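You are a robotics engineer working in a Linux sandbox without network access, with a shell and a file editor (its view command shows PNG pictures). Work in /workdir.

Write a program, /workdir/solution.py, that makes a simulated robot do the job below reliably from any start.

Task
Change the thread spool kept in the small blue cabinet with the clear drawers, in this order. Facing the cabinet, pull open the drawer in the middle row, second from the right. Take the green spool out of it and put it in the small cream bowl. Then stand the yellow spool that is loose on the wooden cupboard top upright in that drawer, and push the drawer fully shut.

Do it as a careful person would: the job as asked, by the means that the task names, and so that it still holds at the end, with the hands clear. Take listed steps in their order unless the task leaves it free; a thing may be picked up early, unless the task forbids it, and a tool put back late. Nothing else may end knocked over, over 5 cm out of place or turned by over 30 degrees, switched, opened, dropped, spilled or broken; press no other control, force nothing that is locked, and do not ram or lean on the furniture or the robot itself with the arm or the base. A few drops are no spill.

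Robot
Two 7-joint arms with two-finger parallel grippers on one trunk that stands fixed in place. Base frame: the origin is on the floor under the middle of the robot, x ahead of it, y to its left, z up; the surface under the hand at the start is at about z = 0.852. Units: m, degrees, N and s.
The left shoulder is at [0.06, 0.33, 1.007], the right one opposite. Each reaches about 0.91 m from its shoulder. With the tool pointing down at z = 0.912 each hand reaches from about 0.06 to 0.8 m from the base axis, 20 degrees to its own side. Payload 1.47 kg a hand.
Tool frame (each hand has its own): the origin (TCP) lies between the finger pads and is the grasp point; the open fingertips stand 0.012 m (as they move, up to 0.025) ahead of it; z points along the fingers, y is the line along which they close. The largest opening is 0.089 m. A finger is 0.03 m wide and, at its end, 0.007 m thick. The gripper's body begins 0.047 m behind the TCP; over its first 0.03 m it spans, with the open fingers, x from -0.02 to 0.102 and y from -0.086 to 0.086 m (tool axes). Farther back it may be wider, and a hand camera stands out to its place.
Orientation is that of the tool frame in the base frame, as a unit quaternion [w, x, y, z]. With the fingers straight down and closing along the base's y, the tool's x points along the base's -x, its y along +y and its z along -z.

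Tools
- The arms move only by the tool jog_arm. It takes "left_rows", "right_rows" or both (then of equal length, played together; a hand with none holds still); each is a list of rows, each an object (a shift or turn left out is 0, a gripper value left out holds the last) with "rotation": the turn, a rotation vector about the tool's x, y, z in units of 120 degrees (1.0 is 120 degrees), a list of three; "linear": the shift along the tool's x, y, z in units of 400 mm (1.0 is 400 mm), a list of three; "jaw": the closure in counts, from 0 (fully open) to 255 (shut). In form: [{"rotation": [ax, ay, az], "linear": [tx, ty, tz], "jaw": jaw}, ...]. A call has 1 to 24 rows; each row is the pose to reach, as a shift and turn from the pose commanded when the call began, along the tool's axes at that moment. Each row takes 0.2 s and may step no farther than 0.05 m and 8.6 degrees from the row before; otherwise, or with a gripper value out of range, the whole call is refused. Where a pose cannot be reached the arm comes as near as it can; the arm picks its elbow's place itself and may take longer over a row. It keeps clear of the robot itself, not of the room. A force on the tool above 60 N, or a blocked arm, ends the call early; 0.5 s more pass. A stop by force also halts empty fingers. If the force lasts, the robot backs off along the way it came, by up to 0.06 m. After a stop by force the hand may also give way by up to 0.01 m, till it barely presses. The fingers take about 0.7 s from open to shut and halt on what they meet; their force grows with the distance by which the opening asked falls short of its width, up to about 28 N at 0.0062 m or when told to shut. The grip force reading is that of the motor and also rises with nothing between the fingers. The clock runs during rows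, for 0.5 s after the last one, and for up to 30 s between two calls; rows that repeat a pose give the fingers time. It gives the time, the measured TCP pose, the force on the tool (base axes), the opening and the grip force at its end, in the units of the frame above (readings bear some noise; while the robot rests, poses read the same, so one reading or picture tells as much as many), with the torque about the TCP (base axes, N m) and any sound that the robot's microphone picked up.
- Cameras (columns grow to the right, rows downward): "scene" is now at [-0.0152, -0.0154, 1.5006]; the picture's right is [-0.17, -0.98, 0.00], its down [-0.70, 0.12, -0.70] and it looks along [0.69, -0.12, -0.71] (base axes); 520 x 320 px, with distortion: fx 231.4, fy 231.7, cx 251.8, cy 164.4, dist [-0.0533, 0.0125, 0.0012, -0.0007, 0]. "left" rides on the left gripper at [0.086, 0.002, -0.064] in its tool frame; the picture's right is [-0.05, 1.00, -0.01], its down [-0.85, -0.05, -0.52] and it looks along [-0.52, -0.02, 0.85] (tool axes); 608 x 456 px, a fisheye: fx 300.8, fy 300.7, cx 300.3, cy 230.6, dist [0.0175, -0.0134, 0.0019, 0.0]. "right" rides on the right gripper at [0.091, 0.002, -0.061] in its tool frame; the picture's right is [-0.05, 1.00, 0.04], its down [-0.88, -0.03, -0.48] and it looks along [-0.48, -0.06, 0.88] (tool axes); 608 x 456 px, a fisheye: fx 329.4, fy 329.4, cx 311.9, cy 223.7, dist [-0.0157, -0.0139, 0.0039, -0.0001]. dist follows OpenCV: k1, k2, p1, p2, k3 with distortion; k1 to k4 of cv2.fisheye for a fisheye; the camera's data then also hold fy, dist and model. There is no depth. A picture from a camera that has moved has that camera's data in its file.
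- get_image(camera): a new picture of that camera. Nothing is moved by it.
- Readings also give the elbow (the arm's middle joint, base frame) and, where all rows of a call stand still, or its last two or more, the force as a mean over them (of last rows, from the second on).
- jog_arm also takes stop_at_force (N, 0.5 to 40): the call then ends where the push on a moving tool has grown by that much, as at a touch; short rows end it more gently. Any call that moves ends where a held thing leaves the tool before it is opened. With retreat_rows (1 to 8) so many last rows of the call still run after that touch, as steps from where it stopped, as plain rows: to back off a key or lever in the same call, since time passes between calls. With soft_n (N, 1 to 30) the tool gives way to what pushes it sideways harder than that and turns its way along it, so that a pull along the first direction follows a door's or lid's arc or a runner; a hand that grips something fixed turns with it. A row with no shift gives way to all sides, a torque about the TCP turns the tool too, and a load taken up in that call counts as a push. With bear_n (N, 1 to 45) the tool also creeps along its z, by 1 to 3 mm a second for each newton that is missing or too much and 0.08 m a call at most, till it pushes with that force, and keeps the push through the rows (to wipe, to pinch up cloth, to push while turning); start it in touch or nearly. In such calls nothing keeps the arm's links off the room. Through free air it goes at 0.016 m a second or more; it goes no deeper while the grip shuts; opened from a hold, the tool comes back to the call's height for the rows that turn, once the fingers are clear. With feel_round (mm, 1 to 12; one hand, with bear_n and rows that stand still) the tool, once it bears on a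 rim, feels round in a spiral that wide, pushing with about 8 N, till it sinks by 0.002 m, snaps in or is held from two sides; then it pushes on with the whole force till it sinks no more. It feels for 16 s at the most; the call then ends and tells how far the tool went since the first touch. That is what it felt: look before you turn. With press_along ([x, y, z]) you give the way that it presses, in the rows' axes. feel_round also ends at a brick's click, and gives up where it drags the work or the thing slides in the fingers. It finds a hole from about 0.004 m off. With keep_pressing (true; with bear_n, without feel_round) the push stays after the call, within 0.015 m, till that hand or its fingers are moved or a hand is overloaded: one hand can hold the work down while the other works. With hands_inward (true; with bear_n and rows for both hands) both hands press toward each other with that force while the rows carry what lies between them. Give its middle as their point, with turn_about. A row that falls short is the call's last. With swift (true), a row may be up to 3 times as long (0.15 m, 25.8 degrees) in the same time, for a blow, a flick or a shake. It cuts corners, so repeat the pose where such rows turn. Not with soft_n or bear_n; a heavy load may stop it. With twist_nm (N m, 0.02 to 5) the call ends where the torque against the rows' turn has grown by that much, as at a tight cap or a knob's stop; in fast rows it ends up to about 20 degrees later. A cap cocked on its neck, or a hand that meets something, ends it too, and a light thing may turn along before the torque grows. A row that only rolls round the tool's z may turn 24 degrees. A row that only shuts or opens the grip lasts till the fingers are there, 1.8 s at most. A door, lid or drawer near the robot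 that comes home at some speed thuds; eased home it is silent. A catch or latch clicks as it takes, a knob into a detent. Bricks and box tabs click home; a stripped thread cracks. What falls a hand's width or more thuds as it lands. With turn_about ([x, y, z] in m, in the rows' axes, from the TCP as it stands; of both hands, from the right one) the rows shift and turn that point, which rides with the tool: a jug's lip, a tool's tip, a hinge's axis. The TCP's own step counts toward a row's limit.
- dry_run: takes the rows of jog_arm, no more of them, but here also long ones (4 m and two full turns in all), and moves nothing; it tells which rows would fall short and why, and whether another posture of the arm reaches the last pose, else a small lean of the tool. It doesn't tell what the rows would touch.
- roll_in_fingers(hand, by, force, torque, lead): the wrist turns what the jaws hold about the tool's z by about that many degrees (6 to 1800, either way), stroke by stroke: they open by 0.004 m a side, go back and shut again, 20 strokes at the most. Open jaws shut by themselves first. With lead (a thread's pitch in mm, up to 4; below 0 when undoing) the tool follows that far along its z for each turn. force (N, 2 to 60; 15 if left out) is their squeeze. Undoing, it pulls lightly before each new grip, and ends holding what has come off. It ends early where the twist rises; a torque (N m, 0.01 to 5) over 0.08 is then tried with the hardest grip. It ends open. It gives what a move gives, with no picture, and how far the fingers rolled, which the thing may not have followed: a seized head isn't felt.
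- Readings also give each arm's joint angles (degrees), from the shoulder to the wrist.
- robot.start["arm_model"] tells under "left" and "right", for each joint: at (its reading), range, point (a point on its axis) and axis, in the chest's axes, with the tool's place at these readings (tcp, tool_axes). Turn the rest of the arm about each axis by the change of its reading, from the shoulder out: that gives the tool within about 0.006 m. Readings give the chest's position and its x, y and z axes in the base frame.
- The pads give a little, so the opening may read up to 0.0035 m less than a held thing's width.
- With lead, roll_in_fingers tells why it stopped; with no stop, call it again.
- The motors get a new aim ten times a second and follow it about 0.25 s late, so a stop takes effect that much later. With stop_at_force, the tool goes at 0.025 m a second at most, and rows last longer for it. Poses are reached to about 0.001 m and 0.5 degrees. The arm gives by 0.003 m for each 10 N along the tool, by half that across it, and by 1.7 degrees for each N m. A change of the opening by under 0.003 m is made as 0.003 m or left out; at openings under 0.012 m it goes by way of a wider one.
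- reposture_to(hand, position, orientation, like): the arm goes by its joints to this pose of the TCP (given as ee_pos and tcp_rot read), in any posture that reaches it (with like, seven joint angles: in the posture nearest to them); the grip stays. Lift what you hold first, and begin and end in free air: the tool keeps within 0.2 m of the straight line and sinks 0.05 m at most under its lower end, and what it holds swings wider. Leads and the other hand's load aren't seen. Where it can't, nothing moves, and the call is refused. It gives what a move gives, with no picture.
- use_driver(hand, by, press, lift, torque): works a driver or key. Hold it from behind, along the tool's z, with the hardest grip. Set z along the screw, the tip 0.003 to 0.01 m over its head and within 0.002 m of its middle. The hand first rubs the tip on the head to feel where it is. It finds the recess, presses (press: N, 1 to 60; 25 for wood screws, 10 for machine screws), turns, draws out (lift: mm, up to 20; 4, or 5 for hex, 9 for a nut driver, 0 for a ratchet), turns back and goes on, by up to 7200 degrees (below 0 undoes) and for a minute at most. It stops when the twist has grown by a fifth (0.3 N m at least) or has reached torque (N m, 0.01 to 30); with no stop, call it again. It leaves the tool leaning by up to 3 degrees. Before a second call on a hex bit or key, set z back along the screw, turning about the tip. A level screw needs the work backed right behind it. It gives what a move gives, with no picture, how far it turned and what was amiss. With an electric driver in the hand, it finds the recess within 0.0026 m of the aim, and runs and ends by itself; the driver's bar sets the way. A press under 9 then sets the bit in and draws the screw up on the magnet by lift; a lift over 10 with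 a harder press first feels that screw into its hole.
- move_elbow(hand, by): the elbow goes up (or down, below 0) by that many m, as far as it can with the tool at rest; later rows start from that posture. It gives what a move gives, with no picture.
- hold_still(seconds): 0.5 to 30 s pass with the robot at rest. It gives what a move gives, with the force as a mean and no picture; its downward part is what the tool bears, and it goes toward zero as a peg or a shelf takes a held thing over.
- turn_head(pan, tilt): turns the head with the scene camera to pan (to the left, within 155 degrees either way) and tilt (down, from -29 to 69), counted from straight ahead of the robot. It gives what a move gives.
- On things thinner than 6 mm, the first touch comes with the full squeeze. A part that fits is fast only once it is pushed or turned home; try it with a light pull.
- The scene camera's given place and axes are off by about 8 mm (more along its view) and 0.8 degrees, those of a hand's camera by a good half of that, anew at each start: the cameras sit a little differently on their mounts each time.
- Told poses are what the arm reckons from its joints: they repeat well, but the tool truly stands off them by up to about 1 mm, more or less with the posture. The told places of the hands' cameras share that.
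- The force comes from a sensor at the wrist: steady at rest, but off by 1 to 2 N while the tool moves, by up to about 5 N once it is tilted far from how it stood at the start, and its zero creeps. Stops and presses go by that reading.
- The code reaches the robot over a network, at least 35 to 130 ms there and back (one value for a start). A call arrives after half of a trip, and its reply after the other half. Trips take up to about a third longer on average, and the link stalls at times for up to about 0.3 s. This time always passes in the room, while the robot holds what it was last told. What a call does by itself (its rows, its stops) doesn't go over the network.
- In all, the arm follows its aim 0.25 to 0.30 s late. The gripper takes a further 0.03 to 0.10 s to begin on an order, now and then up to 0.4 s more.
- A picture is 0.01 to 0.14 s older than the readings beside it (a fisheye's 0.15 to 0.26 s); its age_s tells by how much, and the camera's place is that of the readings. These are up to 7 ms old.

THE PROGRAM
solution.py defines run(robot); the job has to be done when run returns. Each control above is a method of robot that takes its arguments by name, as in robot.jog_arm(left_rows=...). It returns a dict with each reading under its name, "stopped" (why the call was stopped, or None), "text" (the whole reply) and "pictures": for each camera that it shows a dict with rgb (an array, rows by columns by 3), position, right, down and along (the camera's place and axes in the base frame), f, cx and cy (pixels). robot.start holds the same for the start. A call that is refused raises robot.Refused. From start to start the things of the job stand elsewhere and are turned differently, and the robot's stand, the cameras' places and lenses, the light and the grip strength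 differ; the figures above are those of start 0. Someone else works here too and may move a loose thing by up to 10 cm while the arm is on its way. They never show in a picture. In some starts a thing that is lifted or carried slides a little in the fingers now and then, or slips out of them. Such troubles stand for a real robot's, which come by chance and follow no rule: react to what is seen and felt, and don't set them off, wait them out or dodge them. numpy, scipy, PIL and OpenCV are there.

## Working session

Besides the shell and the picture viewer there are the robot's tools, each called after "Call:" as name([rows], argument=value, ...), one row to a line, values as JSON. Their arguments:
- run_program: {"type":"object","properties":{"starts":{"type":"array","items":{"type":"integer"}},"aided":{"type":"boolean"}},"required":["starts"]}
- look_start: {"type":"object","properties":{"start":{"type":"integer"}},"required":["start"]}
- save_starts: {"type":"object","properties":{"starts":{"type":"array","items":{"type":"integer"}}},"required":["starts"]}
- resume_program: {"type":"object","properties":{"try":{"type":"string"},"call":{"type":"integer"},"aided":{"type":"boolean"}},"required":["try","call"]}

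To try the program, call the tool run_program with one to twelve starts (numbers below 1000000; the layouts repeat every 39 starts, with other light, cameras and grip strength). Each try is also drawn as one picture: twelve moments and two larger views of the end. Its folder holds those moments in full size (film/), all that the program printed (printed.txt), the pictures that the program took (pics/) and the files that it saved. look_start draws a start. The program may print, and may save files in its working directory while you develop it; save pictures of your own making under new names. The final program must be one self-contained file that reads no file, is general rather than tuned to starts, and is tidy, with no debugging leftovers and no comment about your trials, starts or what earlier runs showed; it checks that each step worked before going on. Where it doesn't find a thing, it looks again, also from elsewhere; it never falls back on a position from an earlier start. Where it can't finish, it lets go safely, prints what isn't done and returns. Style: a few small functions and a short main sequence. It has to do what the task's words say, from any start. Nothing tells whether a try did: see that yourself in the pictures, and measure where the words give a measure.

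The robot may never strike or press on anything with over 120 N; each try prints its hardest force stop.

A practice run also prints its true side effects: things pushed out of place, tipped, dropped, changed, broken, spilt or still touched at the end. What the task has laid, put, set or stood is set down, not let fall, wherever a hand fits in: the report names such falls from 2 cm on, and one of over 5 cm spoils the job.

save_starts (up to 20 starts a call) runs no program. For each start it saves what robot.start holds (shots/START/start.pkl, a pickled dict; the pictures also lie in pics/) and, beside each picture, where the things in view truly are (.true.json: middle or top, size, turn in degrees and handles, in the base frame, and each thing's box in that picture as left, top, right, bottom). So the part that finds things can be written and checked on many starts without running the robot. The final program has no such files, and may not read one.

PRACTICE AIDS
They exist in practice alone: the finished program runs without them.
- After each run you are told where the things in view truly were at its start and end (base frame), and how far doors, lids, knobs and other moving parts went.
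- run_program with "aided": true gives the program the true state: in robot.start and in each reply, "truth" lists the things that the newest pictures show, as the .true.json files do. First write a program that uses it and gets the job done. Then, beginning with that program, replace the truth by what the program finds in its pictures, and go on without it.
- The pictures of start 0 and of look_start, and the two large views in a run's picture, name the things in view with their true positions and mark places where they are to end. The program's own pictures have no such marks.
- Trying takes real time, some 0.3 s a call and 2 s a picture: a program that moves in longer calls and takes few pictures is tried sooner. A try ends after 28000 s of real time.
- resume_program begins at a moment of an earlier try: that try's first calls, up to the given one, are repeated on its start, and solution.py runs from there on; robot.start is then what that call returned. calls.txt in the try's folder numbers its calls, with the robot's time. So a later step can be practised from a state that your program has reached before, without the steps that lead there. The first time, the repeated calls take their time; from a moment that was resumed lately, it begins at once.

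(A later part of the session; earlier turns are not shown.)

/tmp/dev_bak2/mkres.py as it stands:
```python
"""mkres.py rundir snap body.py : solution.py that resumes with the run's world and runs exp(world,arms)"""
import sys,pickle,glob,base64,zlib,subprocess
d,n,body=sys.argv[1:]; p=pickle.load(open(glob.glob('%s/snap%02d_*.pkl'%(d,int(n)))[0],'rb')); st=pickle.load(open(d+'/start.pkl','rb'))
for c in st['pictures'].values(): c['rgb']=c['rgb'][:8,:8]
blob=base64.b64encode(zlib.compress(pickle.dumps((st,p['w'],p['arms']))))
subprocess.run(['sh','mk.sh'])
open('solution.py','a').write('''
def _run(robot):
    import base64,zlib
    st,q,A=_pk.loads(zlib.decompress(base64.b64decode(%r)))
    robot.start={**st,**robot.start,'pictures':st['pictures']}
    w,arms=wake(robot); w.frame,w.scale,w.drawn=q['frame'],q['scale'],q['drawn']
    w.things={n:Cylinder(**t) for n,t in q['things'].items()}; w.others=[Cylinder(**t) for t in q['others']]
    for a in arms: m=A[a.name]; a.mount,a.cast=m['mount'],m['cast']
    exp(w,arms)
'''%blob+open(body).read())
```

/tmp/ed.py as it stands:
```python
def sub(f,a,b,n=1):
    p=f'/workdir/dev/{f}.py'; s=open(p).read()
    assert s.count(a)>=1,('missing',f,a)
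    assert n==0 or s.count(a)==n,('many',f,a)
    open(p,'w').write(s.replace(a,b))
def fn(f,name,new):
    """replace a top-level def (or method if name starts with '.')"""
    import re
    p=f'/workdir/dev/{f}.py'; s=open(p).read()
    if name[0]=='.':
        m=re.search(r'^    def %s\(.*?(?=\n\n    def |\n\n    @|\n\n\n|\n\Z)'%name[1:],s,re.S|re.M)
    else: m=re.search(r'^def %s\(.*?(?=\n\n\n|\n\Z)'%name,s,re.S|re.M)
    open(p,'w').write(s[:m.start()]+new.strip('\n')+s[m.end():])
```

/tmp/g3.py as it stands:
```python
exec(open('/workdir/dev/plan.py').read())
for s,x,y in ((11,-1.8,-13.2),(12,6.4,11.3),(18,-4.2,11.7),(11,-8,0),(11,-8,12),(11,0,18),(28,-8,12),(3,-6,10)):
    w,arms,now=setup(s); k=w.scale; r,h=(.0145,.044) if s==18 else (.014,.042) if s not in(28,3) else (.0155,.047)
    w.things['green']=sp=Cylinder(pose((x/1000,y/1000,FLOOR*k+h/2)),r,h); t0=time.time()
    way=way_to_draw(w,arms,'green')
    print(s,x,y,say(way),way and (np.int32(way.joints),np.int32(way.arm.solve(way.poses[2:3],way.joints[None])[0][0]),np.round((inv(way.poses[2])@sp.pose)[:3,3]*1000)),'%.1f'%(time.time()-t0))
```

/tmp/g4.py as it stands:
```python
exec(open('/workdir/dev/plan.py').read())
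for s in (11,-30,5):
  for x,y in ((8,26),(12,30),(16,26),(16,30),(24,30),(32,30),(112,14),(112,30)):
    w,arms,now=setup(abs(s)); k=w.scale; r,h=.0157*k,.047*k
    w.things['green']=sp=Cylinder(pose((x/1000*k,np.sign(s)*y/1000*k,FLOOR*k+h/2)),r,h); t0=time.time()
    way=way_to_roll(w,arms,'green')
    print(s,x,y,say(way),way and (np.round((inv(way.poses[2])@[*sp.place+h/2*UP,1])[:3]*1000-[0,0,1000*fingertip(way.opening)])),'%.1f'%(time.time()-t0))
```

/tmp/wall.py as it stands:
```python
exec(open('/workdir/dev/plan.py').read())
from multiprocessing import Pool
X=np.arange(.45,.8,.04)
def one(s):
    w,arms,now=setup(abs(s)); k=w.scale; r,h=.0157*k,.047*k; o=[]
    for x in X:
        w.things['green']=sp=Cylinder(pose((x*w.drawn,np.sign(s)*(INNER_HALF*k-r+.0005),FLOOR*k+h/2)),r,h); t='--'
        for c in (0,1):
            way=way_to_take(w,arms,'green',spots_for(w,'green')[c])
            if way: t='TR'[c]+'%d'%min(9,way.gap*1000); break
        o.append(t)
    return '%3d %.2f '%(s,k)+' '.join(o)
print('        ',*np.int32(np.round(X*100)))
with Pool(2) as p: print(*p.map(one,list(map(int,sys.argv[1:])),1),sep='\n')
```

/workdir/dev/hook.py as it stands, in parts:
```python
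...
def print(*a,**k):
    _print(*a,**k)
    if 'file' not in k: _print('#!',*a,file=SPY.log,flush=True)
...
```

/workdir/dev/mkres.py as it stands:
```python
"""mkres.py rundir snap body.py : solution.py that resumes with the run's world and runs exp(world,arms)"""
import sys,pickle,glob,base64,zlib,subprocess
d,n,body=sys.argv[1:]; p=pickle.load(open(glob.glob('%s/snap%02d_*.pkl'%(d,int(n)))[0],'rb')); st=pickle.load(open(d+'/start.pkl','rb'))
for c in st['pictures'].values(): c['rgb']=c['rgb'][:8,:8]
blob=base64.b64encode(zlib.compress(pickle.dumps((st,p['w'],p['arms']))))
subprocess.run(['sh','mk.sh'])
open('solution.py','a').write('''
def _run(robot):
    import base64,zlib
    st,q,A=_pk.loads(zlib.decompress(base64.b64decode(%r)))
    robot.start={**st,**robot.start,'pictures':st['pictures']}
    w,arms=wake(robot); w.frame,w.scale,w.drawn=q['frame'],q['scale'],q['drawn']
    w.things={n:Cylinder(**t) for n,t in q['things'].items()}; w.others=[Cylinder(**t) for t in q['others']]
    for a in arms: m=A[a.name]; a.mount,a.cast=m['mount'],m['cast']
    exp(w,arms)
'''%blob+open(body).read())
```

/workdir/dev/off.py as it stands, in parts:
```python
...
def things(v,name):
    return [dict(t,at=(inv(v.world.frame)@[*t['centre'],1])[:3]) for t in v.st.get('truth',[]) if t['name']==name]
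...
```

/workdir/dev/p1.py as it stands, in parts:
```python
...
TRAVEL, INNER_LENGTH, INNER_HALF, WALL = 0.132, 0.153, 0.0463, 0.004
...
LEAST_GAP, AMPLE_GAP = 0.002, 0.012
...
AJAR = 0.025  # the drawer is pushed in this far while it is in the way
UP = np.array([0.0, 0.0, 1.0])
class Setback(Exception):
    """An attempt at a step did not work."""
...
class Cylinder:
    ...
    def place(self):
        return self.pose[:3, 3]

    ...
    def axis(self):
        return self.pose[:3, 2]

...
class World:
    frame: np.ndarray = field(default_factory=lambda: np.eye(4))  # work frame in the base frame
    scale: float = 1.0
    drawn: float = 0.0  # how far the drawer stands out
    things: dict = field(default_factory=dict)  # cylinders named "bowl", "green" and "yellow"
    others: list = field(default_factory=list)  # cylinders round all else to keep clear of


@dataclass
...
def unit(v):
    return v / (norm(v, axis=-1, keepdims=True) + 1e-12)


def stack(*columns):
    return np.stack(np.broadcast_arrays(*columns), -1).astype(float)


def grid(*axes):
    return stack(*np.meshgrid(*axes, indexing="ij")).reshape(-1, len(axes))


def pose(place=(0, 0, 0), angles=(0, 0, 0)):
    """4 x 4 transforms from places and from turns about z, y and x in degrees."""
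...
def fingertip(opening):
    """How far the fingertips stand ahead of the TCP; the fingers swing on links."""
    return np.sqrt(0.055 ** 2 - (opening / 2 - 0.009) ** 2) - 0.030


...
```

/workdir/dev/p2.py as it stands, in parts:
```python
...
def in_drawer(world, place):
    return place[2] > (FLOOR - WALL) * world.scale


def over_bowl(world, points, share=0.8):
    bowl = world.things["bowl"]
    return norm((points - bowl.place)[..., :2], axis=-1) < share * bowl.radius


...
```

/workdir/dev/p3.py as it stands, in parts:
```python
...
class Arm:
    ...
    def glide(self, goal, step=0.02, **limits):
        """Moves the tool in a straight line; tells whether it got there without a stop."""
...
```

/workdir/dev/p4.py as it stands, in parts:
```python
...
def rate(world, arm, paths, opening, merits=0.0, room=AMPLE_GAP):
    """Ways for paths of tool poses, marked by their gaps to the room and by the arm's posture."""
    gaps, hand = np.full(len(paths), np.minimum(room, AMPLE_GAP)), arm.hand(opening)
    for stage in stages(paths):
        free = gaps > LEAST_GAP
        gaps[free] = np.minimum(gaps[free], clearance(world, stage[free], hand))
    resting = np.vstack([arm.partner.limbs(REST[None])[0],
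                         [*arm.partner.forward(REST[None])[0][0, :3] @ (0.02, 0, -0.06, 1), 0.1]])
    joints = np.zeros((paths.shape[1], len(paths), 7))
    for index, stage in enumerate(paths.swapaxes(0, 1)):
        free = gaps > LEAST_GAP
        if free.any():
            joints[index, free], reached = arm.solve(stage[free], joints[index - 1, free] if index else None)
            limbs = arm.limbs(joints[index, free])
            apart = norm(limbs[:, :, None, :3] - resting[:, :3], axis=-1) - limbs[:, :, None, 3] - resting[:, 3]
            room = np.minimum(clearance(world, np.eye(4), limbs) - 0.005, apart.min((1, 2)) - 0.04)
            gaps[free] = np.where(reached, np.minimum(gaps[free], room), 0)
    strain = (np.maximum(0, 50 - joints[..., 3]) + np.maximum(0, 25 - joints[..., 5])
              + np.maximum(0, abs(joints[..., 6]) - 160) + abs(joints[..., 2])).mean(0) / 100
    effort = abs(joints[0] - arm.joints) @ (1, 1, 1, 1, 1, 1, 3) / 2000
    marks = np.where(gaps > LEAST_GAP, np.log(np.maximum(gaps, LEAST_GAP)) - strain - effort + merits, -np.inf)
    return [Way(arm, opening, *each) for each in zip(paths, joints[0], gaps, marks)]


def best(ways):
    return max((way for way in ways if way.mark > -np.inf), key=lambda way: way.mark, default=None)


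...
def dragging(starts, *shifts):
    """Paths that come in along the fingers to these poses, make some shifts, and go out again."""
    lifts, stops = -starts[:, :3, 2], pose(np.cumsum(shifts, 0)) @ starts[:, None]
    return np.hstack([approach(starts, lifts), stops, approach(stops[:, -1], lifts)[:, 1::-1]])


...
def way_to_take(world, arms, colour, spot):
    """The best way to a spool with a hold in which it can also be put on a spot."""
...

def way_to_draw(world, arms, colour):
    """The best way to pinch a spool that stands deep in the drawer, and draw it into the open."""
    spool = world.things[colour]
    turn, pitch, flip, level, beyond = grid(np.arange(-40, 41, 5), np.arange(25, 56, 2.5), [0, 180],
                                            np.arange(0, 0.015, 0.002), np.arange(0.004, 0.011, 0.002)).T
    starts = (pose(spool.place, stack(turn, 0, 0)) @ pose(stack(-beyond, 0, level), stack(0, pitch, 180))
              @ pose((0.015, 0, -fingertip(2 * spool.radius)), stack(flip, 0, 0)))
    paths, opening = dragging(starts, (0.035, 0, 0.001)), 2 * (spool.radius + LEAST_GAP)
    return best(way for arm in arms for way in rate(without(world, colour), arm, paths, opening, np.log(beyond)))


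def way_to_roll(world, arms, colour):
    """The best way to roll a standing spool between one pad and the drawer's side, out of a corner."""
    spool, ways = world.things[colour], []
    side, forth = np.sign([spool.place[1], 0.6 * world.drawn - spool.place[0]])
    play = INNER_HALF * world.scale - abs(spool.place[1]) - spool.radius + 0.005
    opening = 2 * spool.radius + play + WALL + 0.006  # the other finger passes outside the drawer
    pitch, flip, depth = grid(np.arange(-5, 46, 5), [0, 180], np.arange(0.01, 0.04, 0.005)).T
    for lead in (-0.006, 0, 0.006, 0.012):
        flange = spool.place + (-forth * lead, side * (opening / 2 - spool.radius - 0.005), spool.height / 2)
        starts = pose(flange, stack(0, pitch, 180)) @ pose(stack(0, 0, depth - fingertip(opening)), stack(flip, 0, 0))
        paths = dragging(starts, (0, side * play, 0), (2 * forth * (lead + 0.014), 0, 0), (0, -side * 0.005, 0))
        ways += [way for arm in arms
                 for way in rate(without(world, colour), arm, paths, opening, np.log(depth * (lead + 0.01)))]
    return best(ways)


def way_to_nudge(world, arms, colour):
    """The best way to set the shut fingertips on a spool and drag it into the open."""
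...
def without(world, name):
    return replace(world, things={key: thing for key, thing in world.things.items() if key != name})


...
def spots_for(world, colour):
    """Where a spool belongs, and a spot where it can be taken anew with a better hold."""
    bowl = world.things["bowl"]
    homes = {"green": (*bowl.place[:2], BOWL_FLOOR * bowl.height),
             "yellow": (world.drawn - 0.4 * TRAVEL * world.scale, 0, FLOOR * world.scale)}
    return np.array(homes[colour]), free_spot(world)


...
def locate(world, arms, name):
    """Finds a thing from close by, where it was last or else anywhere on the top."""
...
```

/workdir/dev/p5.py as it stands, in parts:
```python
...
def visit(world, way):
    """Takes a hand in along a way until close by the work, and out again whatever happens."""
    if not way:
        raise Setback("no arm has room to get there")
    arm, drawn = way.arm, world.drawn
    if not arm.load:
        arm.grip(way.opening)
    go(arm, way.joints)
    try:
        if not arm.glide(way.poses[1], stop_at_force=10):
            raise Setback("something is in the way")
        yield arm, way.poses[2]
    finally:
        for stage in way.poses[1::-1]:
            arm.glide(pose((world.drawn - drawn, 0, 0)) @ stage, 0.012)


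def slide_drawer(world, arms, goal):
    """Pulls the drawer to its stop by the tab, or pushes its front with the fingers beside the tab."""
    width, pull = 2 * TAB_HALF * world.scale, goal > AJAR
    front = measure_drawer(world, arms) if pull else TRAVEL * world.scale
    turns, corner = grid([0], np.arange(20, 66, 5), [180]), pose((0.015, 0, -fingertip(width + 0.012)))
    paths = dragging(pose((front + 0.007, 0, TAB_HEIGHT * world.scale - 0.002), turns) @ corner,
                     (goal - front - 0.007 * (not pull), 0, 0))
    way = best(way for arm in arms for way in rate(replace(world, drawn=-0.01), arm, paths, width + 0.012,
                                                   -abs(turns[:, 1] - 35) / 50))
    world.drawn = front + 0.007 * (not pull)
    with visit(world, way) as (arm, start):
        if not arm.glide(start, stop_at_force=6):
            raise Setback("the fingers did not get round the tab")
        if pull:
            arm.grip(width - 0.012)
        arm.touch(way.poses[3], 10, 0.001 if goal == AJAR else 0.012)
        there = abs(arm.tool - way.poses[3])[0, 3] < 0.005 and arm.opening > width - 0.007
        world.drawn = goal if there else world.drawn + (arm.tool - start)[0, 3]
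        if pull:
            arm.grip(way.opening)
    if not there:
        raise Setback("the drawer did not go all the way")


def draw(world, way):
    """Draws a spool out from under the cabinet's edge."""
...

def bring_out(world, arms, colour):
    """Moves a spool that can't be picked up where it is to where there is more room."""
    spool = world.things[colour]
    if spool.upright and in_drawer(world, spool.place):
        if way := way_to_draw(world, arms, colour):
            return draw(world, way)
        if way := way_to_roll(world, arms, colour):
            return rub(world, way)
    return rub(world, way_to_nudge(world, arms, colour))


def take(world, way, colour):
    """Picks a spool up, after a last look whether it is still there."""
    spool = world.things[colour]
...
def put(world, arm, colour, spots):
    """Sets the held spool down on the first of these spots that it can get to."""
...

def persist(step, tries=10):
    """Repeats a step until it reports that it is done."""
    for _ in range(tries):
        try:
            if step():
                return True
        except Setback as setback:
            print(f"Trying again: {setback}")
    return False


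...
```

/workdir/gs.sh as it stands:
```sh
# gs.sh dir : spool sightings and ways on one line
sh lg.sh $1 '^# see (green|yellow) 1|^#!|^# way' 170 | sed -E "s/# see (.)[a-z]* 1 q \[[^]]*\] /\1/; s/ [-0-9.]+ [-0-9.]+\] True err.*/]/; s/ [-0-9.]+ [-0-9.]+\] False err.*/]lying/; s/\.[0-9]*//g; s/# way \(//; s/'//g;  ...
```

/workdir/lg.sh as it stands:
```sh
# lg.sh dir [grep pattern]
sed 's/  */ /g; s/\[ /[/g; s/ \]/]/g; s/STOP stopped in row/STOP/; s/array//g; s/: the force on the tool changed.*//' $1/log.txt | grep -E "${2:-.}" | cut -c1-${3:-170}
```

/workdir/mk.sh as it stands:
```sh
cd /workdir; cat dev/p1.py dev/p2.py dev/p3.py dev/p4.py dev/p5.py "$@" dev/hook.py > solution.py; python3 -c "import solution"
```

```bash
cd /workdir && sh gs.sh runs/018_start37; cat > /tmp/e5.py <<'EOF'
exec(open('/tmp/ed.py').read())
sub('p1','''    things: dict''','''    jostled: bool = False  # whether the drawer may have been shifted since it was slid
    things: dict''')
sub('p1','''round all else to keep clear of
''','''round all else to keep clear of
    misses: list = field(default_factory=list)  # tool poses at which something went wrong
''')
sub('p4','''    marks = np.where(gaps > LEAST_GAP, np.log(np.maximum(gaps, LEAST_GAP)) - strain - effort + merits, -np.inf)
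''','''    tried = sum((abs(paths - miss).max((2, 3)) < 0.03).any(1) for miss in world.misses)
    marks = np.where(gaps > LEAST_GAP, np.log(np.maximum(gaps, LEAST_GAP)) + merits - strain - effort - tried, -np.inf)
''')
fn('p4','way_to_draw','''
def way_to_draw(world, arms, colour):
    """The best way to pinch a spool that stands at the drawer's back or side, and draw it to the middle."""
    spool = world.things[colour]
    from_front = grid([0], np.arange(-40, 41, 5), np.arange(25, 56, 2.5), [0, 180],
                      np.arange(0.008, 0.023, 0.002), np.arange(0.004, 0.011, 0.002))
    from_side = grid([0, 8, 16], [-105, -90, -75, -60, 60, 75, 90, 105], np.arange(0, 41, 10), [0, 180],
                     [0.012], [0.007, 0.01])
    lean, turn, pitch, flip, depth, beyond = np.vstack([from_front, from_side]).T
    starts = (pose(spool.place + spool.height / 2 * UP, stack(0, lean, 0)) @ pose(angles=stack(turn, 0, 0))
              @ pose(stack(-beyond, 0, -depth), stack(0, pitch, 180))
              @ pose((0.015, 0, -fingertip(2 * spool.radius)), stack(flip, 0, 0)))
    paths = dragging(starts, (np.clip(0.55 * world.drawn - spool.place[0], 0, 0.035), -0.8 * spool.place[1], 0.001))
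    return best(way for arm in arms for way in rate(without(world, colour), arm, paths,
                                                    2 * (spool.radius + LEAST_GAP), np.log(beyond) - lean / 50))
''')
fn('p4','way_to_roll','''
def way_to_roll(world, arms, colour):
    """The best way to roll a standing spool between one pad and the drawer's side, out of a corner."""
    spool = world.things[colour]
    side, needed = np.sign(spool.place[1]), 0.58 * world.drawn - spool.place[0]
    play = INNER_HALF * world.scale - abs(spool.place[1]) - spool.radius + 0.005
    opening = 2 * spool.radius + play + WALL + 0.006  # the other finger passes outside the drawer
    pitch, flip, depth, lead = grid(np.arange(-5, 46, 5), [0, 180], np.arange(0.01, 0.04, 0.005),
                                    np.arange(-0.006, 0.013, 0.003)).T
    flanges = spool.place + stack(-np.sign(needed) * lead, side * (opening / 2 - spool.radius - 0.005), spool.height / 2)
    starts = pose(flanges, stack(0, pitch, 180)) @ pose(stack(0, 0, depth - fingertip(opening)), stack(flip, 0, 0))
    paths = dragging(starts, (0, side * play, 0), (np.clip(1.3 * needed, -0.04, 0.05), 0, 0), (0, -side * 0.005, 0))
    return best(way for arm in arms
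                for way in rate(without(world, colour), arm, paths, opening, np.log(depth * (lead + 0.01))))
''')
sub('p5','''        yield arm, way.poses[2]
''','''        yield arm, way.poses[2]
    except Setback:
        world.misses.append(way.poses[2])
        world.jostled |= in_drawer(world, way.poses[2][:3, 3])
        raise
''')
sub('p5','''    if not there:
''','''    world.jostled = not there
    if not there:
''')
fn('p5','rub','''
def rub(world, way, squeeze):
    """Presses a finger lightly on a spool that no hand can get round, and takes it along a little."""
    with visit(world, way) as (arm, start):
        press, drag, release = np.diff(way.poses[2:6, :3, 3], axis=0)
        arm.glide(start, stop_at_force=4)
        if arm.glide(pose(0.005 * unit(press)) @ way.poses[3], 0.001, stop_at_force=2):
            raise Setback("the spool was not felt")
        arm.glide(pose(drag + squeeze * unit(press)) @ arm.tool, 0.003, stop_at_force=12)
        arm.glide(pose(release) @ arm.tool, 0.002)
        arm.glide(way.poses[6], 0.006)
    world.jostled = in_drawer(world, start[:3, 3]) and drag[0] < 0
''')
sub('p5','return rub(world, way)','return rub(world, way, 0.0002)')
sub('p5','way_to_nudge(world, arms, colour))','way_to_nudge(world, arms, colour), 0.001)')
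EOF
python3 /tmp/e5.py; sh mk.sh; export OMP_NUM_THREADS=1 OPENBLAS_NUM_THREADS=1; python3 /tmp/g3.py | cut -c1-60
python3 - <<'EOF'
s=open('/tmp/wall.py').read()
s=s.replace("        o.append(t)","        way=way_to_draw(w,arms,'green'); o.append(t+('d%d'%min(9,way.gap*1000) if way else '  '))").replace('np.arange(.45,.8,.04)','np.arange(.3,.82,.05)').replace("print('        ',*np.int32(np.round(X*100)))","print('      ',*np.int32(np.round(X*100)),sep='   ')")
open('/tmp/wall.py','w').write(s)
EOF
time python3 /tmp/wall.py 11 -12 24 -35 25 -3
```

```text
L 0, 35 gap 7|g[35 -3 96]|g[34 -3 96]|L 0, 20 gap 11|g[33 -3 96]|TA: the green spool did not come along|g[84 -14 89]lying|g[86 -14 89]lying|L 0, 25 gap 11|g[73 -5 89]lying|L -1, 20 gap 3|g[73 -4 89]lying|L -15, 20 gap 3|g[134 165 12]lying|L 168, -60 gap 2|g[132 166 12]lying|TA: the green spool did not come along|g[140 165 12]lying|L 167, -60 gap 2|g[138 166 12]lying|L -45, 30 gap 11|g[10 243 29]|y[-60 359 19]|R -45, 10 gap 11|y[-61 358 19]|R -17, 10 gap 11|y[73 0 96]|R 0, 35 gap 5|The spool is changed and the drawer is shut|cpu 33 calls 219|
11 -1.8 -13.2 r y-165 p-32 ax gap2.3 m-12.1 (array([ 54,  16
12 6.4 11.3 r y-15 p30 ax gap3.6 m-10.7 (array([  43,   35, 
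18 -4.2 11.7 l y170 p-32 ax gap2.3 m-12.1 (array([ 20, -17, 
11 -8 0 r y-180 p-35 ax gap2.2 m-11.7 (array([ 57,  19,  -1,
11 -8 12 NONE None 3.9
11 0 18 NONE None 4.0
28 -8 12 NONE None 4.4
3 -6 10 NONE None 4.6
         30   35   40   45   50   55   60   65   70   75   80
 11 0.88 --   --   --   --d2 --d5 --d6 --d5 --d5 T2d2 --   --  
-12 0.88 --   --   --   --d2 --d5 --d6 --d5 --d5 T3d2 --   --  
 24 0.90 --   --   --   --d3 --d6 T2d6 T2d6 --d6 T2d2 --   --  
-35 0.98 --   --   --   --d2 --d6 T2d7 T2d7 T2d7 T3d5 --d2 --  
 25 1.02 --   --   --   --d2 T2d4 T2d5 T2d5 T2d8 T3d5 --d3 --  
 -3 0.97 --   --   --   --   --   T2   T2   T2   --   --   --  
real	2m24.355s
user	4m25.503s
sys	0m10.639s
```

```bash
cd /workdir && cat > /tmp/e6.py <<'EOF'
exec(open('/tmp/ed.py').read())
fn('p4','way_to_draw','''
def way_to_draw(world, arms, colour):
    """The best way to pinch a spool that stands at the drawer's back or side, and draw it to the middle."""
    spool = world.things[colour]
    if spool.place[0] < 0.3 * world.drawn:
        drag, choices = (0.035, 0, 0.001), ([0], range(-40, 41, 5), np.arange(25, 56, 2.5), range(8, 23, 2))
    else:
        drag, choices = (0, -0.8 * spool.place[1], 0.001), ([0, 8, 16], range(-105, 106, 15), range(0, 41, 10), [12])
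    lean, turn, pitch, depth, beyond, flip = grid(*choices, range(4, 11, 2), [0, 180]).T
    starts = (pose(spool.place + spool.height / 2 * UP, stack(0, lean, 0)) @ pose(angles=stack(turn, 0, 0))
              @ pose(stack(beyond, 0, depth) / -1000, stack(0, pitch, 180))
              @ pose((0.015, 0, -fingertip(2 * spool.radius)), stack(flip, 0, 0)))
    return best(way for arm in arms for way in rate(without(world, colour), arm, dragging(starts, drag),
                                                    2 * (spool.radius + LEAST_GAP), np.log(beyond) - lean / 50))
''')
fn('p5','bring_out','''
def bring_out(world, arms, colour):
    """Moves a spool that can't be picked up where it is to where there is more room."""
    spool = world.things[colour]
    if not in_drawer(world, spool.place) and world.drawn != AJAR:
        return slide_drawer(world, arms, AJAR)
    if in_drawer(world, spool.place) and spool.upright:
        if way := way_to_draw(world, arms, colour):
            return draw(world, way)
        if way := way_to_roll(world, arms, colour):
            return rub(world, way, 0.0002)
    return rub(world, way_to_nudge(world, arms, colour), 0.001)
''')
fn('p5','stow','''
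def carry(world, arms, colour):
    """Carries a spool home, or else to a spot for a better hold; makes room first where that is needed."""
    spool, wide = world.things[colour], TRAVEL * world.scale
    inside = in_drawer(world, spool.place)
    settings = [wide] if inside else sorted((wide, AJAR), key=lambda drawn: abs(drawn - world.drawn))
    for choice, drawn in itertools.product((0, 1), settings):
        then = replace(world, drawn=drawn)
        if way := way_to_take(then, arms, colour, spots_for(then, colour)[choice]):
            break
    else:
        return bring_out(world, arms, colour)
    if drawn != world.drawn:
        return slide_drawer(world, arms, drawn)
    easier = inside and spool.upright and way.gap < 1.5 * LEAST_GAP and way_to_draw(world, arms, colour)
    if easier and easier.gap > 1.5 * way.gap:
        return draw(world, easier)
    take(world, way, colour)
    return put(world, way.arm, colour, spots_for(world, colour))


def stow(world, arms, colour):
    """Looks whether a spool is where it belongs; if not, makes one move toward that."""
    holder, wide = next((arm for arm in arms if arm.load), None), TRAVEL * world.scale
    if world.jostled and not holder:
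        slide_drawer(world, arms, wide)
    if colour == "green" and not locate(world, [holder] if holder else arms, "bowl"):
        raise Setback("the bowl is not to be seen")
    if holder:
        return put(world, holder, colour, spots_for(world, colour))
    spool = locate(world, arms, colour)
    inside = spool and in_drawer(world, spool.place)
    if not spool or (inside and world.drawn != wide):
        slide_drawer(world, arms, AJAR if world.drawn == wide else wide)
        raise Setback(f"the {colour} spool is not to be seen")
    home = (inside and spool.upright) if colour == "yellow" else (not inside and over_bowl(world, spool.place))
    return home or carry(world, arms, colour)
''')
sub('p5','tries=10','tries=14')
EOF
python3 /tmp/e6.py; sh mk.sh; export OMP_NUM_THREADS=1 OPENBLAS_NUM_THREADS=1; python3 /tmp/g3.py | cut -c1-50;  python3 /tmp/wall.py 11 -35
```

```text
11 -1.8 -13.2 l y-165 p-42 ax gap2.3 m-4.8 (array(
12 6.4 11.3 r y160 p-35 ax gap4.9 m-3.7 (array([ 4
18 -4.2 11.7 l y165 p-37 ax gap2.8 m-5.1 (array([ 
11 -8 0 r y-180 p-35 ax gap2.2 m-4.8 (array([ 57, 
11 -8 12 NONE None 3.7
11 0 18 NONE None 3.6
28 -8 12 NONE None 4.3
3 -6 10 NONE None 4.3
         30   35   40   45   50   55   60   65   70   75   80
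 11 0.88 --   --   --   --d2 --d6 --d7 --d4 --d5 T2d2 --   --  
-35 0.98 --   --   --   --d2 --d6 T2d6 T2d6 T2d7 T3d5 --d2 --  
```

Call:
run_program(starts=[74,64,44,69,63], aided=true)

```text
start 74: the program ran to its end; ended at 300 s after 168 calls; force stops 0; side effects: none; picture: runs/028_start74/film.png
truly, at the start (base frame, m): middle third trimmings cabinet drawer middle [0.695, 0.118, 0.931], slid to 0.0 (shut 0.0, open 0.13); small bowl middle [0.621, -0.188, 0.857], turned -97.0 degrees; thread spool middle [0.378, -0.413, 0.857], turned -105.0 degrees; dial middle [0.468, -0.338, 0.883], turned to 0.0 degrees (shut 0.0, open 355.0); water bottle cap middle [0.608, -0.405, 1.043], turned -96.0 degrees; drying timer middle [0.468, -0.338, 0.852], turned -96.0 degrees; water bottle middle [0.608, -0.405, 0.941], turned -96.0 degrees; button middle [0.657, 0.001, 0.987], turned -88.0 degrees; top right trimmings cabinet drawer middle [0.685, 0.012, 1.001], slid to 0.0 (shut 0.0, open 0.13); middle right trimmings cabinet drawer middle [0.685, 0.012, 0.931], slid to 0.0 (shut 0.0, open 0.13); button middle [0.667, 0.101, 0.987], turned -85.0 degrees; bottom right trimmings cabinet drawer middle [0.685, 0.012, 0.861], slid to 0.0 (shut 0.0, open 0.13)
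truly, at the end (base frame, m): middle third trimmings cabinet drawer middle [0.695, 0.118, 0.931], slid to -0.0 (shut 0.0, open 0.13); thread spool middle [0.619, -0.186, 0.864], turned -100.0 degrees; small bowl middle [0.621, -0.188, 0.857], turned -97.0 degrees; thread spool middle [0.677, 0.118, 0.939], turned -42.0 degrees; water bottle cap middle [0.608, -0.405, 1.043], turned -96.0 degrees; dial middle [0.468, -0.338, 0.883], turned to 0.0 degrees (shut 0.0, open 355.0); drying timer middle [0.468, -0.338, 0.852], turned -96.0 degrees; button middle [0.667, 0.346, 0.987], turned -96.0 degrees; button middle [0.657, 0.241, 0.987], turned -96.0 degrees; water bottle middle [0.608, -0.405, 0.941], turned -96.0 degrees
truly, parts that move: middle third trimmings cabinet drawer slides from 0 (shut) to 130 (open) mm: 0 at the start, 0 to 129.6 on the way, -0 at the end; dial turns from 0 (shut) to 355 (open) degrees: 0 at the start, 0 to 0 on the way, 0 at the end; top right trimmings cabinet drawer slides from 0 (shut) to 130 (open) mm: 0 at the start, 0 to 0 on the way, 0 at the end; middle right trimmings cabinet drawer slides from 0 (shut) to 130 (open) mm: 0 at the start, 0 to 0 on the way, 0 at the end; bottom right trimmings cabinet drawer slides from 0 (shut) to 130 (open) mm: 0 at the start, 0 to 0 on the way, 0 at the end; top left trimmings cabinet drawer slides from 0 (shut) to 130 (open) mm: 0 at the start, 0 to 0 on the way, 0 at the end; top second trimmings cabinet drawer slides from 0 (shut) to 130 (open) mm: 0 at the start, 0 to 0 on the way, 0 at the end; spotlight switch rocker turns from -7 (shut) to 7 (open) degrees: 7 at the start, 7 to 7 on the way, 7 at the end
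The spool is changed and the drawer is shut.
cpu 34 calls 168

start 64: the program ran to its end; ended at 238 s after 134 calls; force stops 0; side effects: none; picture: runs/028_start64/film.png
truly, at the start (base frame, m): middle third trimmings cabinet drawer middle [0.803, 0.13, 0.954], slid to 0.0 (shut 0.0, open 0.134); thread spool middle [0.819, 0.139, 0.961], turned 68.0 degrees; small bowl middle [0.544, -0.097, 0.879], turned 155.0 degrees; thread spool middle [0.779, -0.108, 0.876], turned 132.0 degrees; middle third trimmings cabinet drawer inside top [0.804, 0.13, 0.938], turned -88.0 degrees; button middle [0.746, 0.25, 1.012], turned -88.0 degrees
truly, at the end (base frame, m): middle third trimmings cabinet drawer middle [0.803, 0.13, 0.954], slid to 0.0 (shut 0.0, open 0.134); thread spool middle [0.544, -0.097, 0.884], turned 52.0 degrees; small bowl middle [0.544, -0.097, 0.879], turned 155.0 degrees; thread spool middle [0.784, 0.129, 0.961], turned 149.0 degrees
truly, parts that move: middle third trimmings cabinet drawer slides from 0 (shut) to 134 (open) mm: 0 at the start, 0 to 134.2 on the way, 0 at the end; dial turns from 0 (shut) to 355 (open) degrees: 0 at the start, 0 to 0 on the way, 0 at the end; spotlight switch rocker turns from -7 (shut) to 7 (open) degrees: 7 at the start, 7 to 7 on the way, 7 at the end; top right trimmings cabinet drawer slides from 0 (shut) to 134 (open) mm: 0 at the start, 0 to 0 on the way, 0 at the end; middle right trimmings cabinet drawer slides from 0 (shut) to 134 (open) mm: 0 at the start, 0 to 0 on the way, 0 at the end; top third trimmings cabinet drawer slides from 0 (shut) to 134 (open) mm: 0 at the start, 0 to 0 on the way, 0 at the end; bottom right trimmings cabinet drawer slides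 from 0 (shut) to 134 (open) mm: 0 at the start, 0 to 0 on the way, 0 at the end; bottom third trimmings cabinet drawer slides from 0 (shut) to 134 (open) mm: 0 at the start, 0 to 0 on the way, 0 at the end
The spool is changed and the drawer is shut.
cpu 22 calls 134

start 44: the program ran to its end; ended at 285 s after 160 calls; force stops 0; side effects: none; picture: runs/028_start44/film.png
truly, at the start (base frame, m): middle third trimmings cabinet drawer middle [0.655, 0.179, 0.858], slid to -0.0 (shut 0.0, open 0.12); small bowl middle [0.54, -0.052, 0.79], turned 89.0 degrees; thread spool middle [0.548, -0.296, 0.789], turned 68.0 degrees; dial middle [0.516, -0.203, 0.814], turned to 0.0 degrees (shut 0.0, open 355.0); drying timer middle [0.516, -0.203, 0.785], turned -86.0 degrees; water bottle cap middle [0.659, -0.311, 0.941], turned -86.0 degrees; button middle [0.613, 0.07, 0.91], turned -65.0 degrees; water bottle middle [0.659, -0.311, 0.857], turned -86.0 degrees; button middle [0.6, 0.285, 0.91], turned -86.0 degrees; button middle [0.633, 0.157, 0.91], turned -105.0 degrees; top right trimmings cabinet drawer middle [0.662, 0.081, 0.923], slid to 0.0 (shut 0.0, open 0.12); button middle [0.628, 0.068, 0.846], turned -110.0 degrees; button middle [0.64, 0.202, 0.91], turned 12.0 degrees; button middle [0.644, 0.101, 0.91], turned 10.0 degrees; top third trimmings cabinet drawer middle [0.655, 0.179, 0.923], slid to 0.0 (shut 0.0, open 0.12); top second trimmings cabinet drawer middle [0.647, 0.277, 0.923], slid to 0.0 (shut 0.0, open 0.12)
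truly, at the end (base frame, m): middle third trimmings cabinet drawer middle [0.655, 0.179, 0.858], slid to -0.0 (shut 0.0, open 0.12); thread spool middle [0.537, -0.052, 0.796], turned -63.0 degrees; small bowl middle [0.54, -0.052, 0.79], turned 89.0 degrees; thread spool middle [0.632, 0.175, 0.865], turned 109.0 degrees; button middle [0.592, 0.382, 0.91], turned -86.0 degrees; button middle [0.6, 0.285, 0.91], turned -86.0 degrees
truly, parts that move: middle third trimmings cabinet drawer slides from 0 (shut) to 120 (open) mm: -0 at the start, -0 to 119.9 on the way, -0 at the end; dial turns from 0 (shut) to 355 (open) degrees: 0 at the start, 0 to 0 on the way, 0 at the end; top right trimmings cabinet drawer slides from 0 (shut) to 120 (open) mm: 0 at the start, 0 to 0 on the way, 0 at the end; top third trimmings cabinet drawer slides from 0 (shut) to 120 (open) mm: 0 at the start, 0 to 0 on the way, 0 at the end; top second trimmings cabinet drawer slides from 0 (shut) to 120 (open) mm: 0 at the start, 0 to 0 on the way, 0 at the end; top left trimmings cabinet drawer slides from 0 (shut) to 120 (open) mm: 0 at the start, 0 to 0 on the way, 0 at the end; middle right trimmings cabinet drawer slides from 0 (shut) to 120 (open) mm: 0 at the start, 0 to 0 on the way, 0 at the end; bottom right trimmings cabinet drawer slides from 0 (shut) to 120 (open) mm: 0 at the start, 0 to 0 on the way, 0 at the end
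The spool is changed and the drawer is shut.
cpu 33 calls 160

start 69: the program ran to its end; ended at 213 s after 127 calls; force stops 0; side effects: none; picture: runs/028_start69/film.png
truly, at the start (base frame, m): middle third trimmings cabinet drawer middle [0.689, 0.178, 0.921], slid to 0.0 (shut 0.0, open 0.128); thread spool middle [0.634, 0.145, 0.929], turned -83.0 degrees; small bowl middle [0.65, -0.07, 0.85], turned -82.0 degrees; thread spool middle [0.443, -0.347, 0.848], turned 136.0 degrees; middle third trimmings cabinet drawer inside top [0.691, 0.178, 0.906], turned -87.0 degrees; button middle [0.633, 0.291, 0.977], turned -87.0 degrees; button middle [0.646, 0.142, 0.977], turned -100.0 degrees; button middle [0.648, 0.103, 0.977], turned -45.0 degrees; button middle [0.681, 0.202, 0.977], turned -48.0 degrees; top third trimmings cabinet drawer middle [0.689, 0.178, 0.99], slid to 0.0 (shut 0.0, open 0.128); button middle [0.675, 0.281, 0.977], turned -47.0 degrees; top second trimmings cabinet drawer middle [0.683, 0.282, 0.99], slid to 0.0 (shut 0.0, open 0.128); button middle [0.661, 0.052, 0.977], turned -92.0 degrees; button middle [0.627, 0.396, 0.977], turned 93.0 degrees; dial middle [0.54, -0.36, 0.874], turned to 0.0 degrees (shut 0.0, open 355.0); water bottle cap middle [0.682, -0.345, 1.021], turned -87.0 degrees
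truly, at the end (base frame, m): middle third trimmings cabinet drawer middle [0.689, 0.178, 0.921], slid to -0.0 (shut 0.0, open 0.128); thread spool middle [0.651, -0.071, 0.856], turned -109.0 degrees; small bowl middle [0.65, -0.07, 0.85], turned -82.0 degrees; thread spool middle [0.671, 0.178, 0.929], turned -171.0 degrees; button middle [0.627, 0.396, 0.977], turned 93.0 degrees; button middle [0.633, 0.291, 0.977], turned -87.0 degrees; water bottle cap middle [0.682, -0.345, 1.021], turned -87.0 degrees; dial middle [0.54, -0.36, 0.874], turned to 0.0 degrees (shut 0.0, open 355.0); top left trimmings cabinet drawer middle [0.677, 0.386, 0.99], slid to 0.0 (shut 0.0, open 0.128)
truly, parts that move: middle third trimmings cabinet drawer slides from 0 (shut) to 128 (open) mm: 0 at the start, 0 to 127.8 on the way, -0 at the end; top third trimmings cabinet drawer slides from 0 (shut) to 128 (open) mm: 0 at the start, 0 to 0 on the way, 0 at the end; top second trimmings cabinet drawer slides from 0 (shut) to 128 (open) mm: 0 at the start, 0 to 0 on the way, 0 at the end; dial turns from 0 (shut) to 355 (open) degrees: 0 at the start, 0 to 0 on the way, 0 at the end; top right trimmings cabinet drawer slides from 0 (shut) to 128 (open) mm: 0 at the start, 0 to 0 on the way, 0 at the end; top left trimmings cabinet drawer slides from 0 (shut) to 128 (open) mm: 0 at the start, 0 to 0 on the way, 0 at the end; middle left trimmings cabinet drawer slides from 0 (shut) to 128 (open) mm: 0 at the start, 0 to 0 on the way, 0 at the end; middle second trimmings cabinet drawer slides from 0 (shut) to 128 (open) mm: 0 at the start, 0 to 0 on the way, 0 at the end
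The spool is changed and the drawer is shut.
cpu 25 calls 127

start 63: the program ran to its end; ended at 292 s after 161 calls; force stops 0; side effects: none; picture: runs/028_start63/film.png
truly, at the start (base frame, m): middle third trimmings cabinet drawer middle [0.576, 0.63, 0.858], slid to 0.0 (shut 0.0, open 0.119); small bowl middle [0.38, 0.547, 0.791], turned -154.0 degrees; thread spool middle [0.608, 0.421, 0.79], turned 2.0 degrees; middle third trimmings cabinet drawer inside top [0.578, 0.631, 0.844], turned -51.0 degrees; button middle [0.558, 0.6, 0.911], turned -45.0 degrees; button middle [0.612, 0.544, 0.911], turned 18.0 degrees; dial middle [0.55, 0.395, 0.815], turned to 0.0 degrees (shut 0.0, open 355.0); button middle [0.63, 0.524, 0.911], turned -27.0 degrees; top third trimmings cabinet drawer middle [0.576, 0.63, 0.923], slid to 0.0 (shut 0.0, open 0.119); top right trimmings cabinet drawer middle [0.637, 0.554, 0.923], slid to 0.0 (shut 0.0, open 0.119); button middle [0.523, 0.672, 0.911], turned 34.0 degrees; button middle [0.488, 0.696, 0.911], turned -61.0 degrees; drying timer middle [0.55, 0.395, 0.785], turned -51.0 degrees; button middle [0.594, 0.551, 0.846], turned 97.0 degrees; button middle [0.573, 0.651, 0.911], turned -146.0 degrees; top second trimmings cabinet drawer middle [0.516, 0.706, 0.923], slid to 0.0 (shut 0.0, open 0.119)
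truly, at the end (base frame, m): middle third trimmings cabinet drawer middle [0.576, 0.63, 0.858], slid to -0.0 (shut 0.0, open 0.119); thread spool middle [0.379, 0.546, 0.796], turned 169.0 degrees; small bowl middle [0.381, 0.548, 0.791], turned -154.0 degrees; thread spool middle [0.564, 0.617, 0.865], turned 10.0 degrees
truly, parts that move: middle third trimmings cabinet drawer slides from 0 (shut) to 119 (open) mm: 0 at the start, 0 to 119.4 on the way, -0 at the end; dial turns from 0 (shut) to 355 (open) degrees: 0 at the start, 0 to 0 on the way, 0 at the end; top third trimmings cabinet drawer slides from 0 (shut) to 119 (open) mm: 0 at the start, 0 to 0 on the way, 0 at the end; top right trimmings cabinet drawer slides from 0 (shut) to 119 (open) mm: 0 at the start, 0 to 0 on the way, 0 at the end; top second trimmings cabinet drawer slides from 0 (shut) to 119 (open) mm: 0 at the start, 0 to 0 on the way, 0 at the end; middle right trimmings cabinet drawer slides from 0 (shut) to 119 (open) mm: 0 at the start, 0 to 0 on the way, 0 at the end; spotlight switch rocker turns from -7 (shut) to 7 (open) degrees: 7 at the start, 7 to 7 on the way, 7 at the end; bottom right trimmings cabinet drawer slides from 0 (shut) to 119 (open) mm: 0 at the start, 0 to 0 on the way, 0 at the end
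The spool is changed and the drawer is shut.
cpu 28 calls 161
```

```bash
cd /workdir && for d in runs/028*; do echo $d; sh gs.sh $d; done
```

```text
runs/028_start44
L 0, 35 gap 7|g[35 -25 97]|g[35 -25 97]|L 0, 15 gap 3|g[59 -29 97]|L 90, 0 gap 6|g[58 -5 97]|L 0, 10 gap 8|g[58 -5 97]|L -17, 10 gap 9|g[64 221 31]|y[70 464 21]|R -30, 10 gap 12|y[70 464 21]|R 6, 10 gap 11|y[72 0 97]|R 0, 35 gap 5|The spool is changed and the drawer is shut|cpu 33 calls 160|
runs/028_start63
L 0, 35 gap 7|g[25 25 96]|g[26 25 97]|L 0, 15 gap 3|g[50 27 96]|L 104, -4 gap 2|g[49 5 96]|L 0, 10 gap 6|g[50 5 96]|L -55, 10 gap 6|g[136 -59 30]|y[37 181 20]|L 0, 10 gap 6|y[37 182 20]|L 7, 10 gap 12|y[71 1 95]|L 0, 30 gap 5|The spool is changed and the drawer is shut|cpu 28 calls 161|
runs/028_start64
L 0, 35 gap 6|g[36 -8 107]|g[34 -9 107]|L 0, 20 gap 7|g[34 -9 107]|L -16, 20 gap 12|g[186 216 32]|y[-49 235 22]|R 30, 20 gap 12|y[-50 233 22]|R 51, 20 gap 10|y[79 0 107]|L 0, 35 gap 6|The spool is changed and the drawer is shut|cpu 22 calls 134|
runs/028_start69
L 0, 35 gap 6|g[48 -12 103]|g[48 -12 104]|L 30, 20 gap 6|g[48 -13 104]|L 5, 20 gap 12|g[-23 246 33]|y[196 510 22]|R -30, 10 gap 12|y[196 510 23]|R 18, 10 gap 12|y[75 0 103]|L 0, 35 gap 6|The spool is changed and the drawer is shut|cpu 25 calls 127|
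runs/028_start74
L 0, 35 gap 6|g[20 27 104]|g[21 26 105]|L 0, 20 gap 5|g[67 30 104]|g[66 30 104]|L 90, 0 gap 7|g[63 6 104]|L 0, 20 gap 8|g[63 6 105]|L -13, 20 gap 11|g[-29 308 33]|y[183 558 23]|R -30, 10 gap 12|y[184 557 23]|R 33, 10 gap 12|y[76 1 104]|L 0, 35 gap 6|The spool is changed and the drawer is shut|cpu 34 calls 168|
```

```bash
cd /workdir && cat > /tmp/e7.py <<'EOF'
exec(open('/tmp/ed.py').read())
fn('p4','way_to_roll','''
def way_to_roll(world, arms, colour):
    """The best way to roll a standing spool out of a corner, between a finger and the drawer's side."""
    spool, ways = world.things[colour], []
    side, needed = np.sign(spool.place[1]), 0.58 * world.drawn - spool.place[0]
    play = INNER_HALF * world.scale - abs(spool.place[1]) - spool.radius + 0.005
    astride = 2 * spool.radius + play + WALL + 0.006  # the other finger passes outside the drawer
    pitch, flip, depth, lead = grid(np.arange(-5, 51, 5), [0, 180], np.arange(0.01, 0.04, 0.005),
                                    np.arange(-0.006, 0.013, 0.003)).T
    for opening, face, merit in ((astride, astride / 2, 0), (0.001, -0.013, -2)):  # by a pad or a finger's back
        flanges = spool.place + stack(-np.sign(needed) * lead, side * (face - spool.radius - 0.005), spool.height / 2)
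        starts = pose(flanges, stack(0, pitch, 180)) @ pose(stack(0, 0, depth - fingertip(opening)), stack(flip, 0, 0))
        paths = dragging(starts, (0, side * play, 0), (np.clip(1.3 * needed, -0.04, 0.05), 0, 0), (0, -side * 0.005, 0))
        ways += [way for arm in arms for way in rate(without(world, colour), arm, paths, opening,
                                                     merit + np.log(depth * (lead + 0.01)))]
    return best(ways)
''')
EOF
python3 /tmp/e7.py; sed -i 's/for x,y in (.*):/for x,y in ((-8,12),(-8,30),(0,18),(0,30),(8,26),(12,30),(16,30)):/; s/for s in (11,-30,5)/for s in (11,-30)/' /tmp/g4.py; python3 /tmp/g4.py
```

```text
11 -8 12 NONE None 0.6
11 -8 30 NONE None 0.6
11 0 18 NONE None 0.6
11 0 30 NONE None 0.7
11 8 26 NONE None 0.7
11 12 30 r y0 p25 ax gap2.6 m-17.4 [ -5. -32. -22.] 0.7
11 16 30 l y0 p20 ax gap2.9 m-16.1 [-6.  3. -8.] 0.8
-30 -8 12 NONE None 0.6
-30 -8 30 NONE None 0.6
-30 0 18 NONE None 0.6
-30 0 30 NONE None 0.6
-30 8 26 NONE None 0.7
-30 12 30 l y0 p25 ax gap3.9 m-17.1 [ -5.  33. -17.] 0.8
-30 16 30 l y0 p20 ax gap4.3 m-15.6 [-6. -3. -8.] 0.9
```

```bash
cd /workdir && cp dev/p4.py /tmp/p4_before_beside.py && cat > /tmp/e8.py <<'EOF'
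exec(open('/tmp/ed.py').read())
fn('p4','way_to_draw','''
def beside(spool, opening, pitch, depth, beyond, flip, turn=0, lean=0):
    """Tool poses with the fingertips' corner so many mm below a standing spool's top and beyond its axis."""
    return (pose(spool.place + spool.height / 2 * UP, stack(0, lean, 0)) @ pose(angles=stack(turn, 0, 0))
            @ pose(stack(beyond, 0, depth) / -1000, stack(0, pitch, 180))
            @ pose((0.015, 0, -fingertip(opening)), stack(flip, 0, 0)))


def way_to_draw(world, arms, colour):
    """The best way to pinch a spool that stands at the drawer's back or side, and draw it to the middle."""
    spool, world = world.things[colour], without(world, colour)
    if spool.place[0] < 0.3 * world.drawn:
        drag = 0.035, 0, 0.001
        choices = grid(np.arange(25, 56, 2.5), range(8, 23, 2), [4, 6, 8, 10], [0, 180], range(-40, 41, 5), [0]).T
    else:
        drag = 0, -0.8 * spool.place[1], 0.001
        choices = grid(range(0, 41, 10), [12], [6, 8, 10], [0, 180], range(-105, 106, 15), [0, 8, 16]).T
    opening, merits = 2 * (spool.radius + LEAST_GAP), np.log(choices[2]) - choices[5] / 50
    paths = dragging(beside(spool, opening, *choices), drag)
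    return best(way for arm in arms for way in rate(world, arm, paths, opening, merits))
''')
fn('p4','way_to_roll','''
def way_to_roll(world, arms, colour):
    """The best way to roll a standing spool out of a corner, between a finger and the drawer's side."""
    spool, world, ways = world.things[colour], without(world, colour), []
    side, needed = np.array([0, np.sign(spool.place[1]), 0]), 0.58 * world.drawn - spool.place[0]
    play = INNER_HALF * world.scale - abs(spool.place[1]) - spool.radius + 0.005
    astride = 2 * spool.radius + play + WALL + 0.006  # the other finger passes outside the drawer
    pitch, depth, beyond, flip = grid(range(0, 51, 5), range(8, 38, 4), range(4, 38, 3), [0, 180]).T
    covered = beyond * np.cos(np.radians(pitch)) - depth * np.sin(np.radians(pitch))  # of the finger's width
    merits = np.log(depth * (beyond if needed > 0 else np.maximum(26 - abs(covered), 1))) - 9 * (covered > 27)
    for opening, face, merit in ((astride, astride / 2, 0), (0.001, -0.011, -2)):  # by a pad, or by a finger's back
        starts = pose(side * (face - spool.radius - 0.005)) @ beside(spool, opening, pitch, depth, beyond, flip)
        paths = dragging(starts, side * play, (np.clip(1.3 * needed, -0.04, 0.05), 0, 0), -side * 0.005)
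        ways += [way for arm in arms for way in rate(world, arm, paths, opening, merits + merit)]
    return best(ways)
''')
EOF
python3 /tmp/e8.py; sed -i 's/(16,30)):/(16,30),(24,30),(35,25),(112,30)):/' /tmp/g4.py; python3 /tmp/g4.py
```

```text
11 -8 12 NONE None 1.1
11 -8 30 l y-180 p-35 ax gap3.7 m-3.2 [ 21.  30. -20.] 1.2
11 0 18 r y-180 p-35 ax gap4.7 m-2.8 [ 16.  30. -19.] 1.2
11 0 30 l y-180 p-35 ax gap4.0 m-2.5 [ 16.  30. -24.] 1.2
11 8 26 r y-180 p-35 ax gap7.2 m-2.1 [ 14.  30. -21.] 1.3
11 12 30 l y0 p20 ax gap3.9 m-1.3 [-13.   3. -14.] 1.4
11 16 30 l y0 p20 ax gap3.9 m-0.9 [-10.   3. -15.] 1.4
11 24 30 l y0 p20 ax gap3.0 m-0.1 [-12.   3. -31.] 1.5
11 35 25 l y0 p15 ax gap4.4 m0.4 [-10.   5. -30.] 1.4
11 112 30 l y0 p10 ax gap4.1 m-0.8 [  7.   3. -36.] 1.5
-30 -8 12 l y-180 p-35 ax gap3.6 m-3.9 [ 21. -31. -15.] 1.1
-30 -8 30 l y-180 p-40 ax gap3.5 m-2.9 [ 20. -31. -22.] 1.2
-30 0 18 l y-180 p-35 ax gap5.2 m-2.6 [ 16. -31. -19.] 1.2
-30 0 30 l y-180 p-40 ax gap3.0 m-2.4 [ 13. -31. -28.] 1.2
-30 8 26 l y-180 p-35 ax gap6.5 m-1.9 [ 11. -31. -22.] 1.4
-30 12 30 l y0 p20 ax gap3.6 m-0.8 [-22.  -3. -31.] 1.4
-30 16 30 l y0 p20 ax gap3.6 m-0.3 [-19.  -3. -32.] 1.5
-30 24 30 l y0 p25 ax gap5.1 m0.5 [-15.  -3. -31.] 1.6
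-30 35 25 l y0 p20 ax gap5.7 m0.9 [-10.  -5. -32.] 1.6
-30 112 30 l y0 p0 up gap4.0 m-0.0 [  4.  -3. -36.] 1.5
```

```bash
cd /workdir && python3 - <<'EOF'
exec(open('/tmp/ed.py').read())
sub('p4','np.log(depth * (beyond if','np.log(depth ** 0.4 * (beyond if')
sub('p4','(0.001, -0.011, -2)','(0.001, -0.011, -0.8)')
EOF
cat > /tmp/b1.py <<'EOF'
def exp(w,arms):
    sp=locate(w,arms,'green'); v=replace(sp,pose=pose((.024,0,0))@sp.pose)
    ch=grid([30,35,40],[24],[0],[0,180],[-10,0,10]).T
    paths=dragging(beside(v,.001,*ch),(GOAL+.013-v.place[0],0,0),(.02,0,0))
    way=best(x for a in arms for x in rate(without(w,'green'),a,paths,.001))
    with visit(w,way) as (arm,start):
        for p in way.poses[2:6]: arm.glide(p,stop_at_force=6)
    persist(lambda: stow(w,arms,'green'))
EOF
echo "GOAL=-0.004" >> /tmp/b1.py; sh lg.sh runs/025_start71 | grep -m1 -B1 "see green" | cut -c1-60; python3 dev/mkres.py runs/025_start71 13 /tmp/b1.py
```

```text
53 SNAP 13 left
# see green 1 q [10 12 13 12 82 51 51 51] [23.5 32. 105.6 14
```

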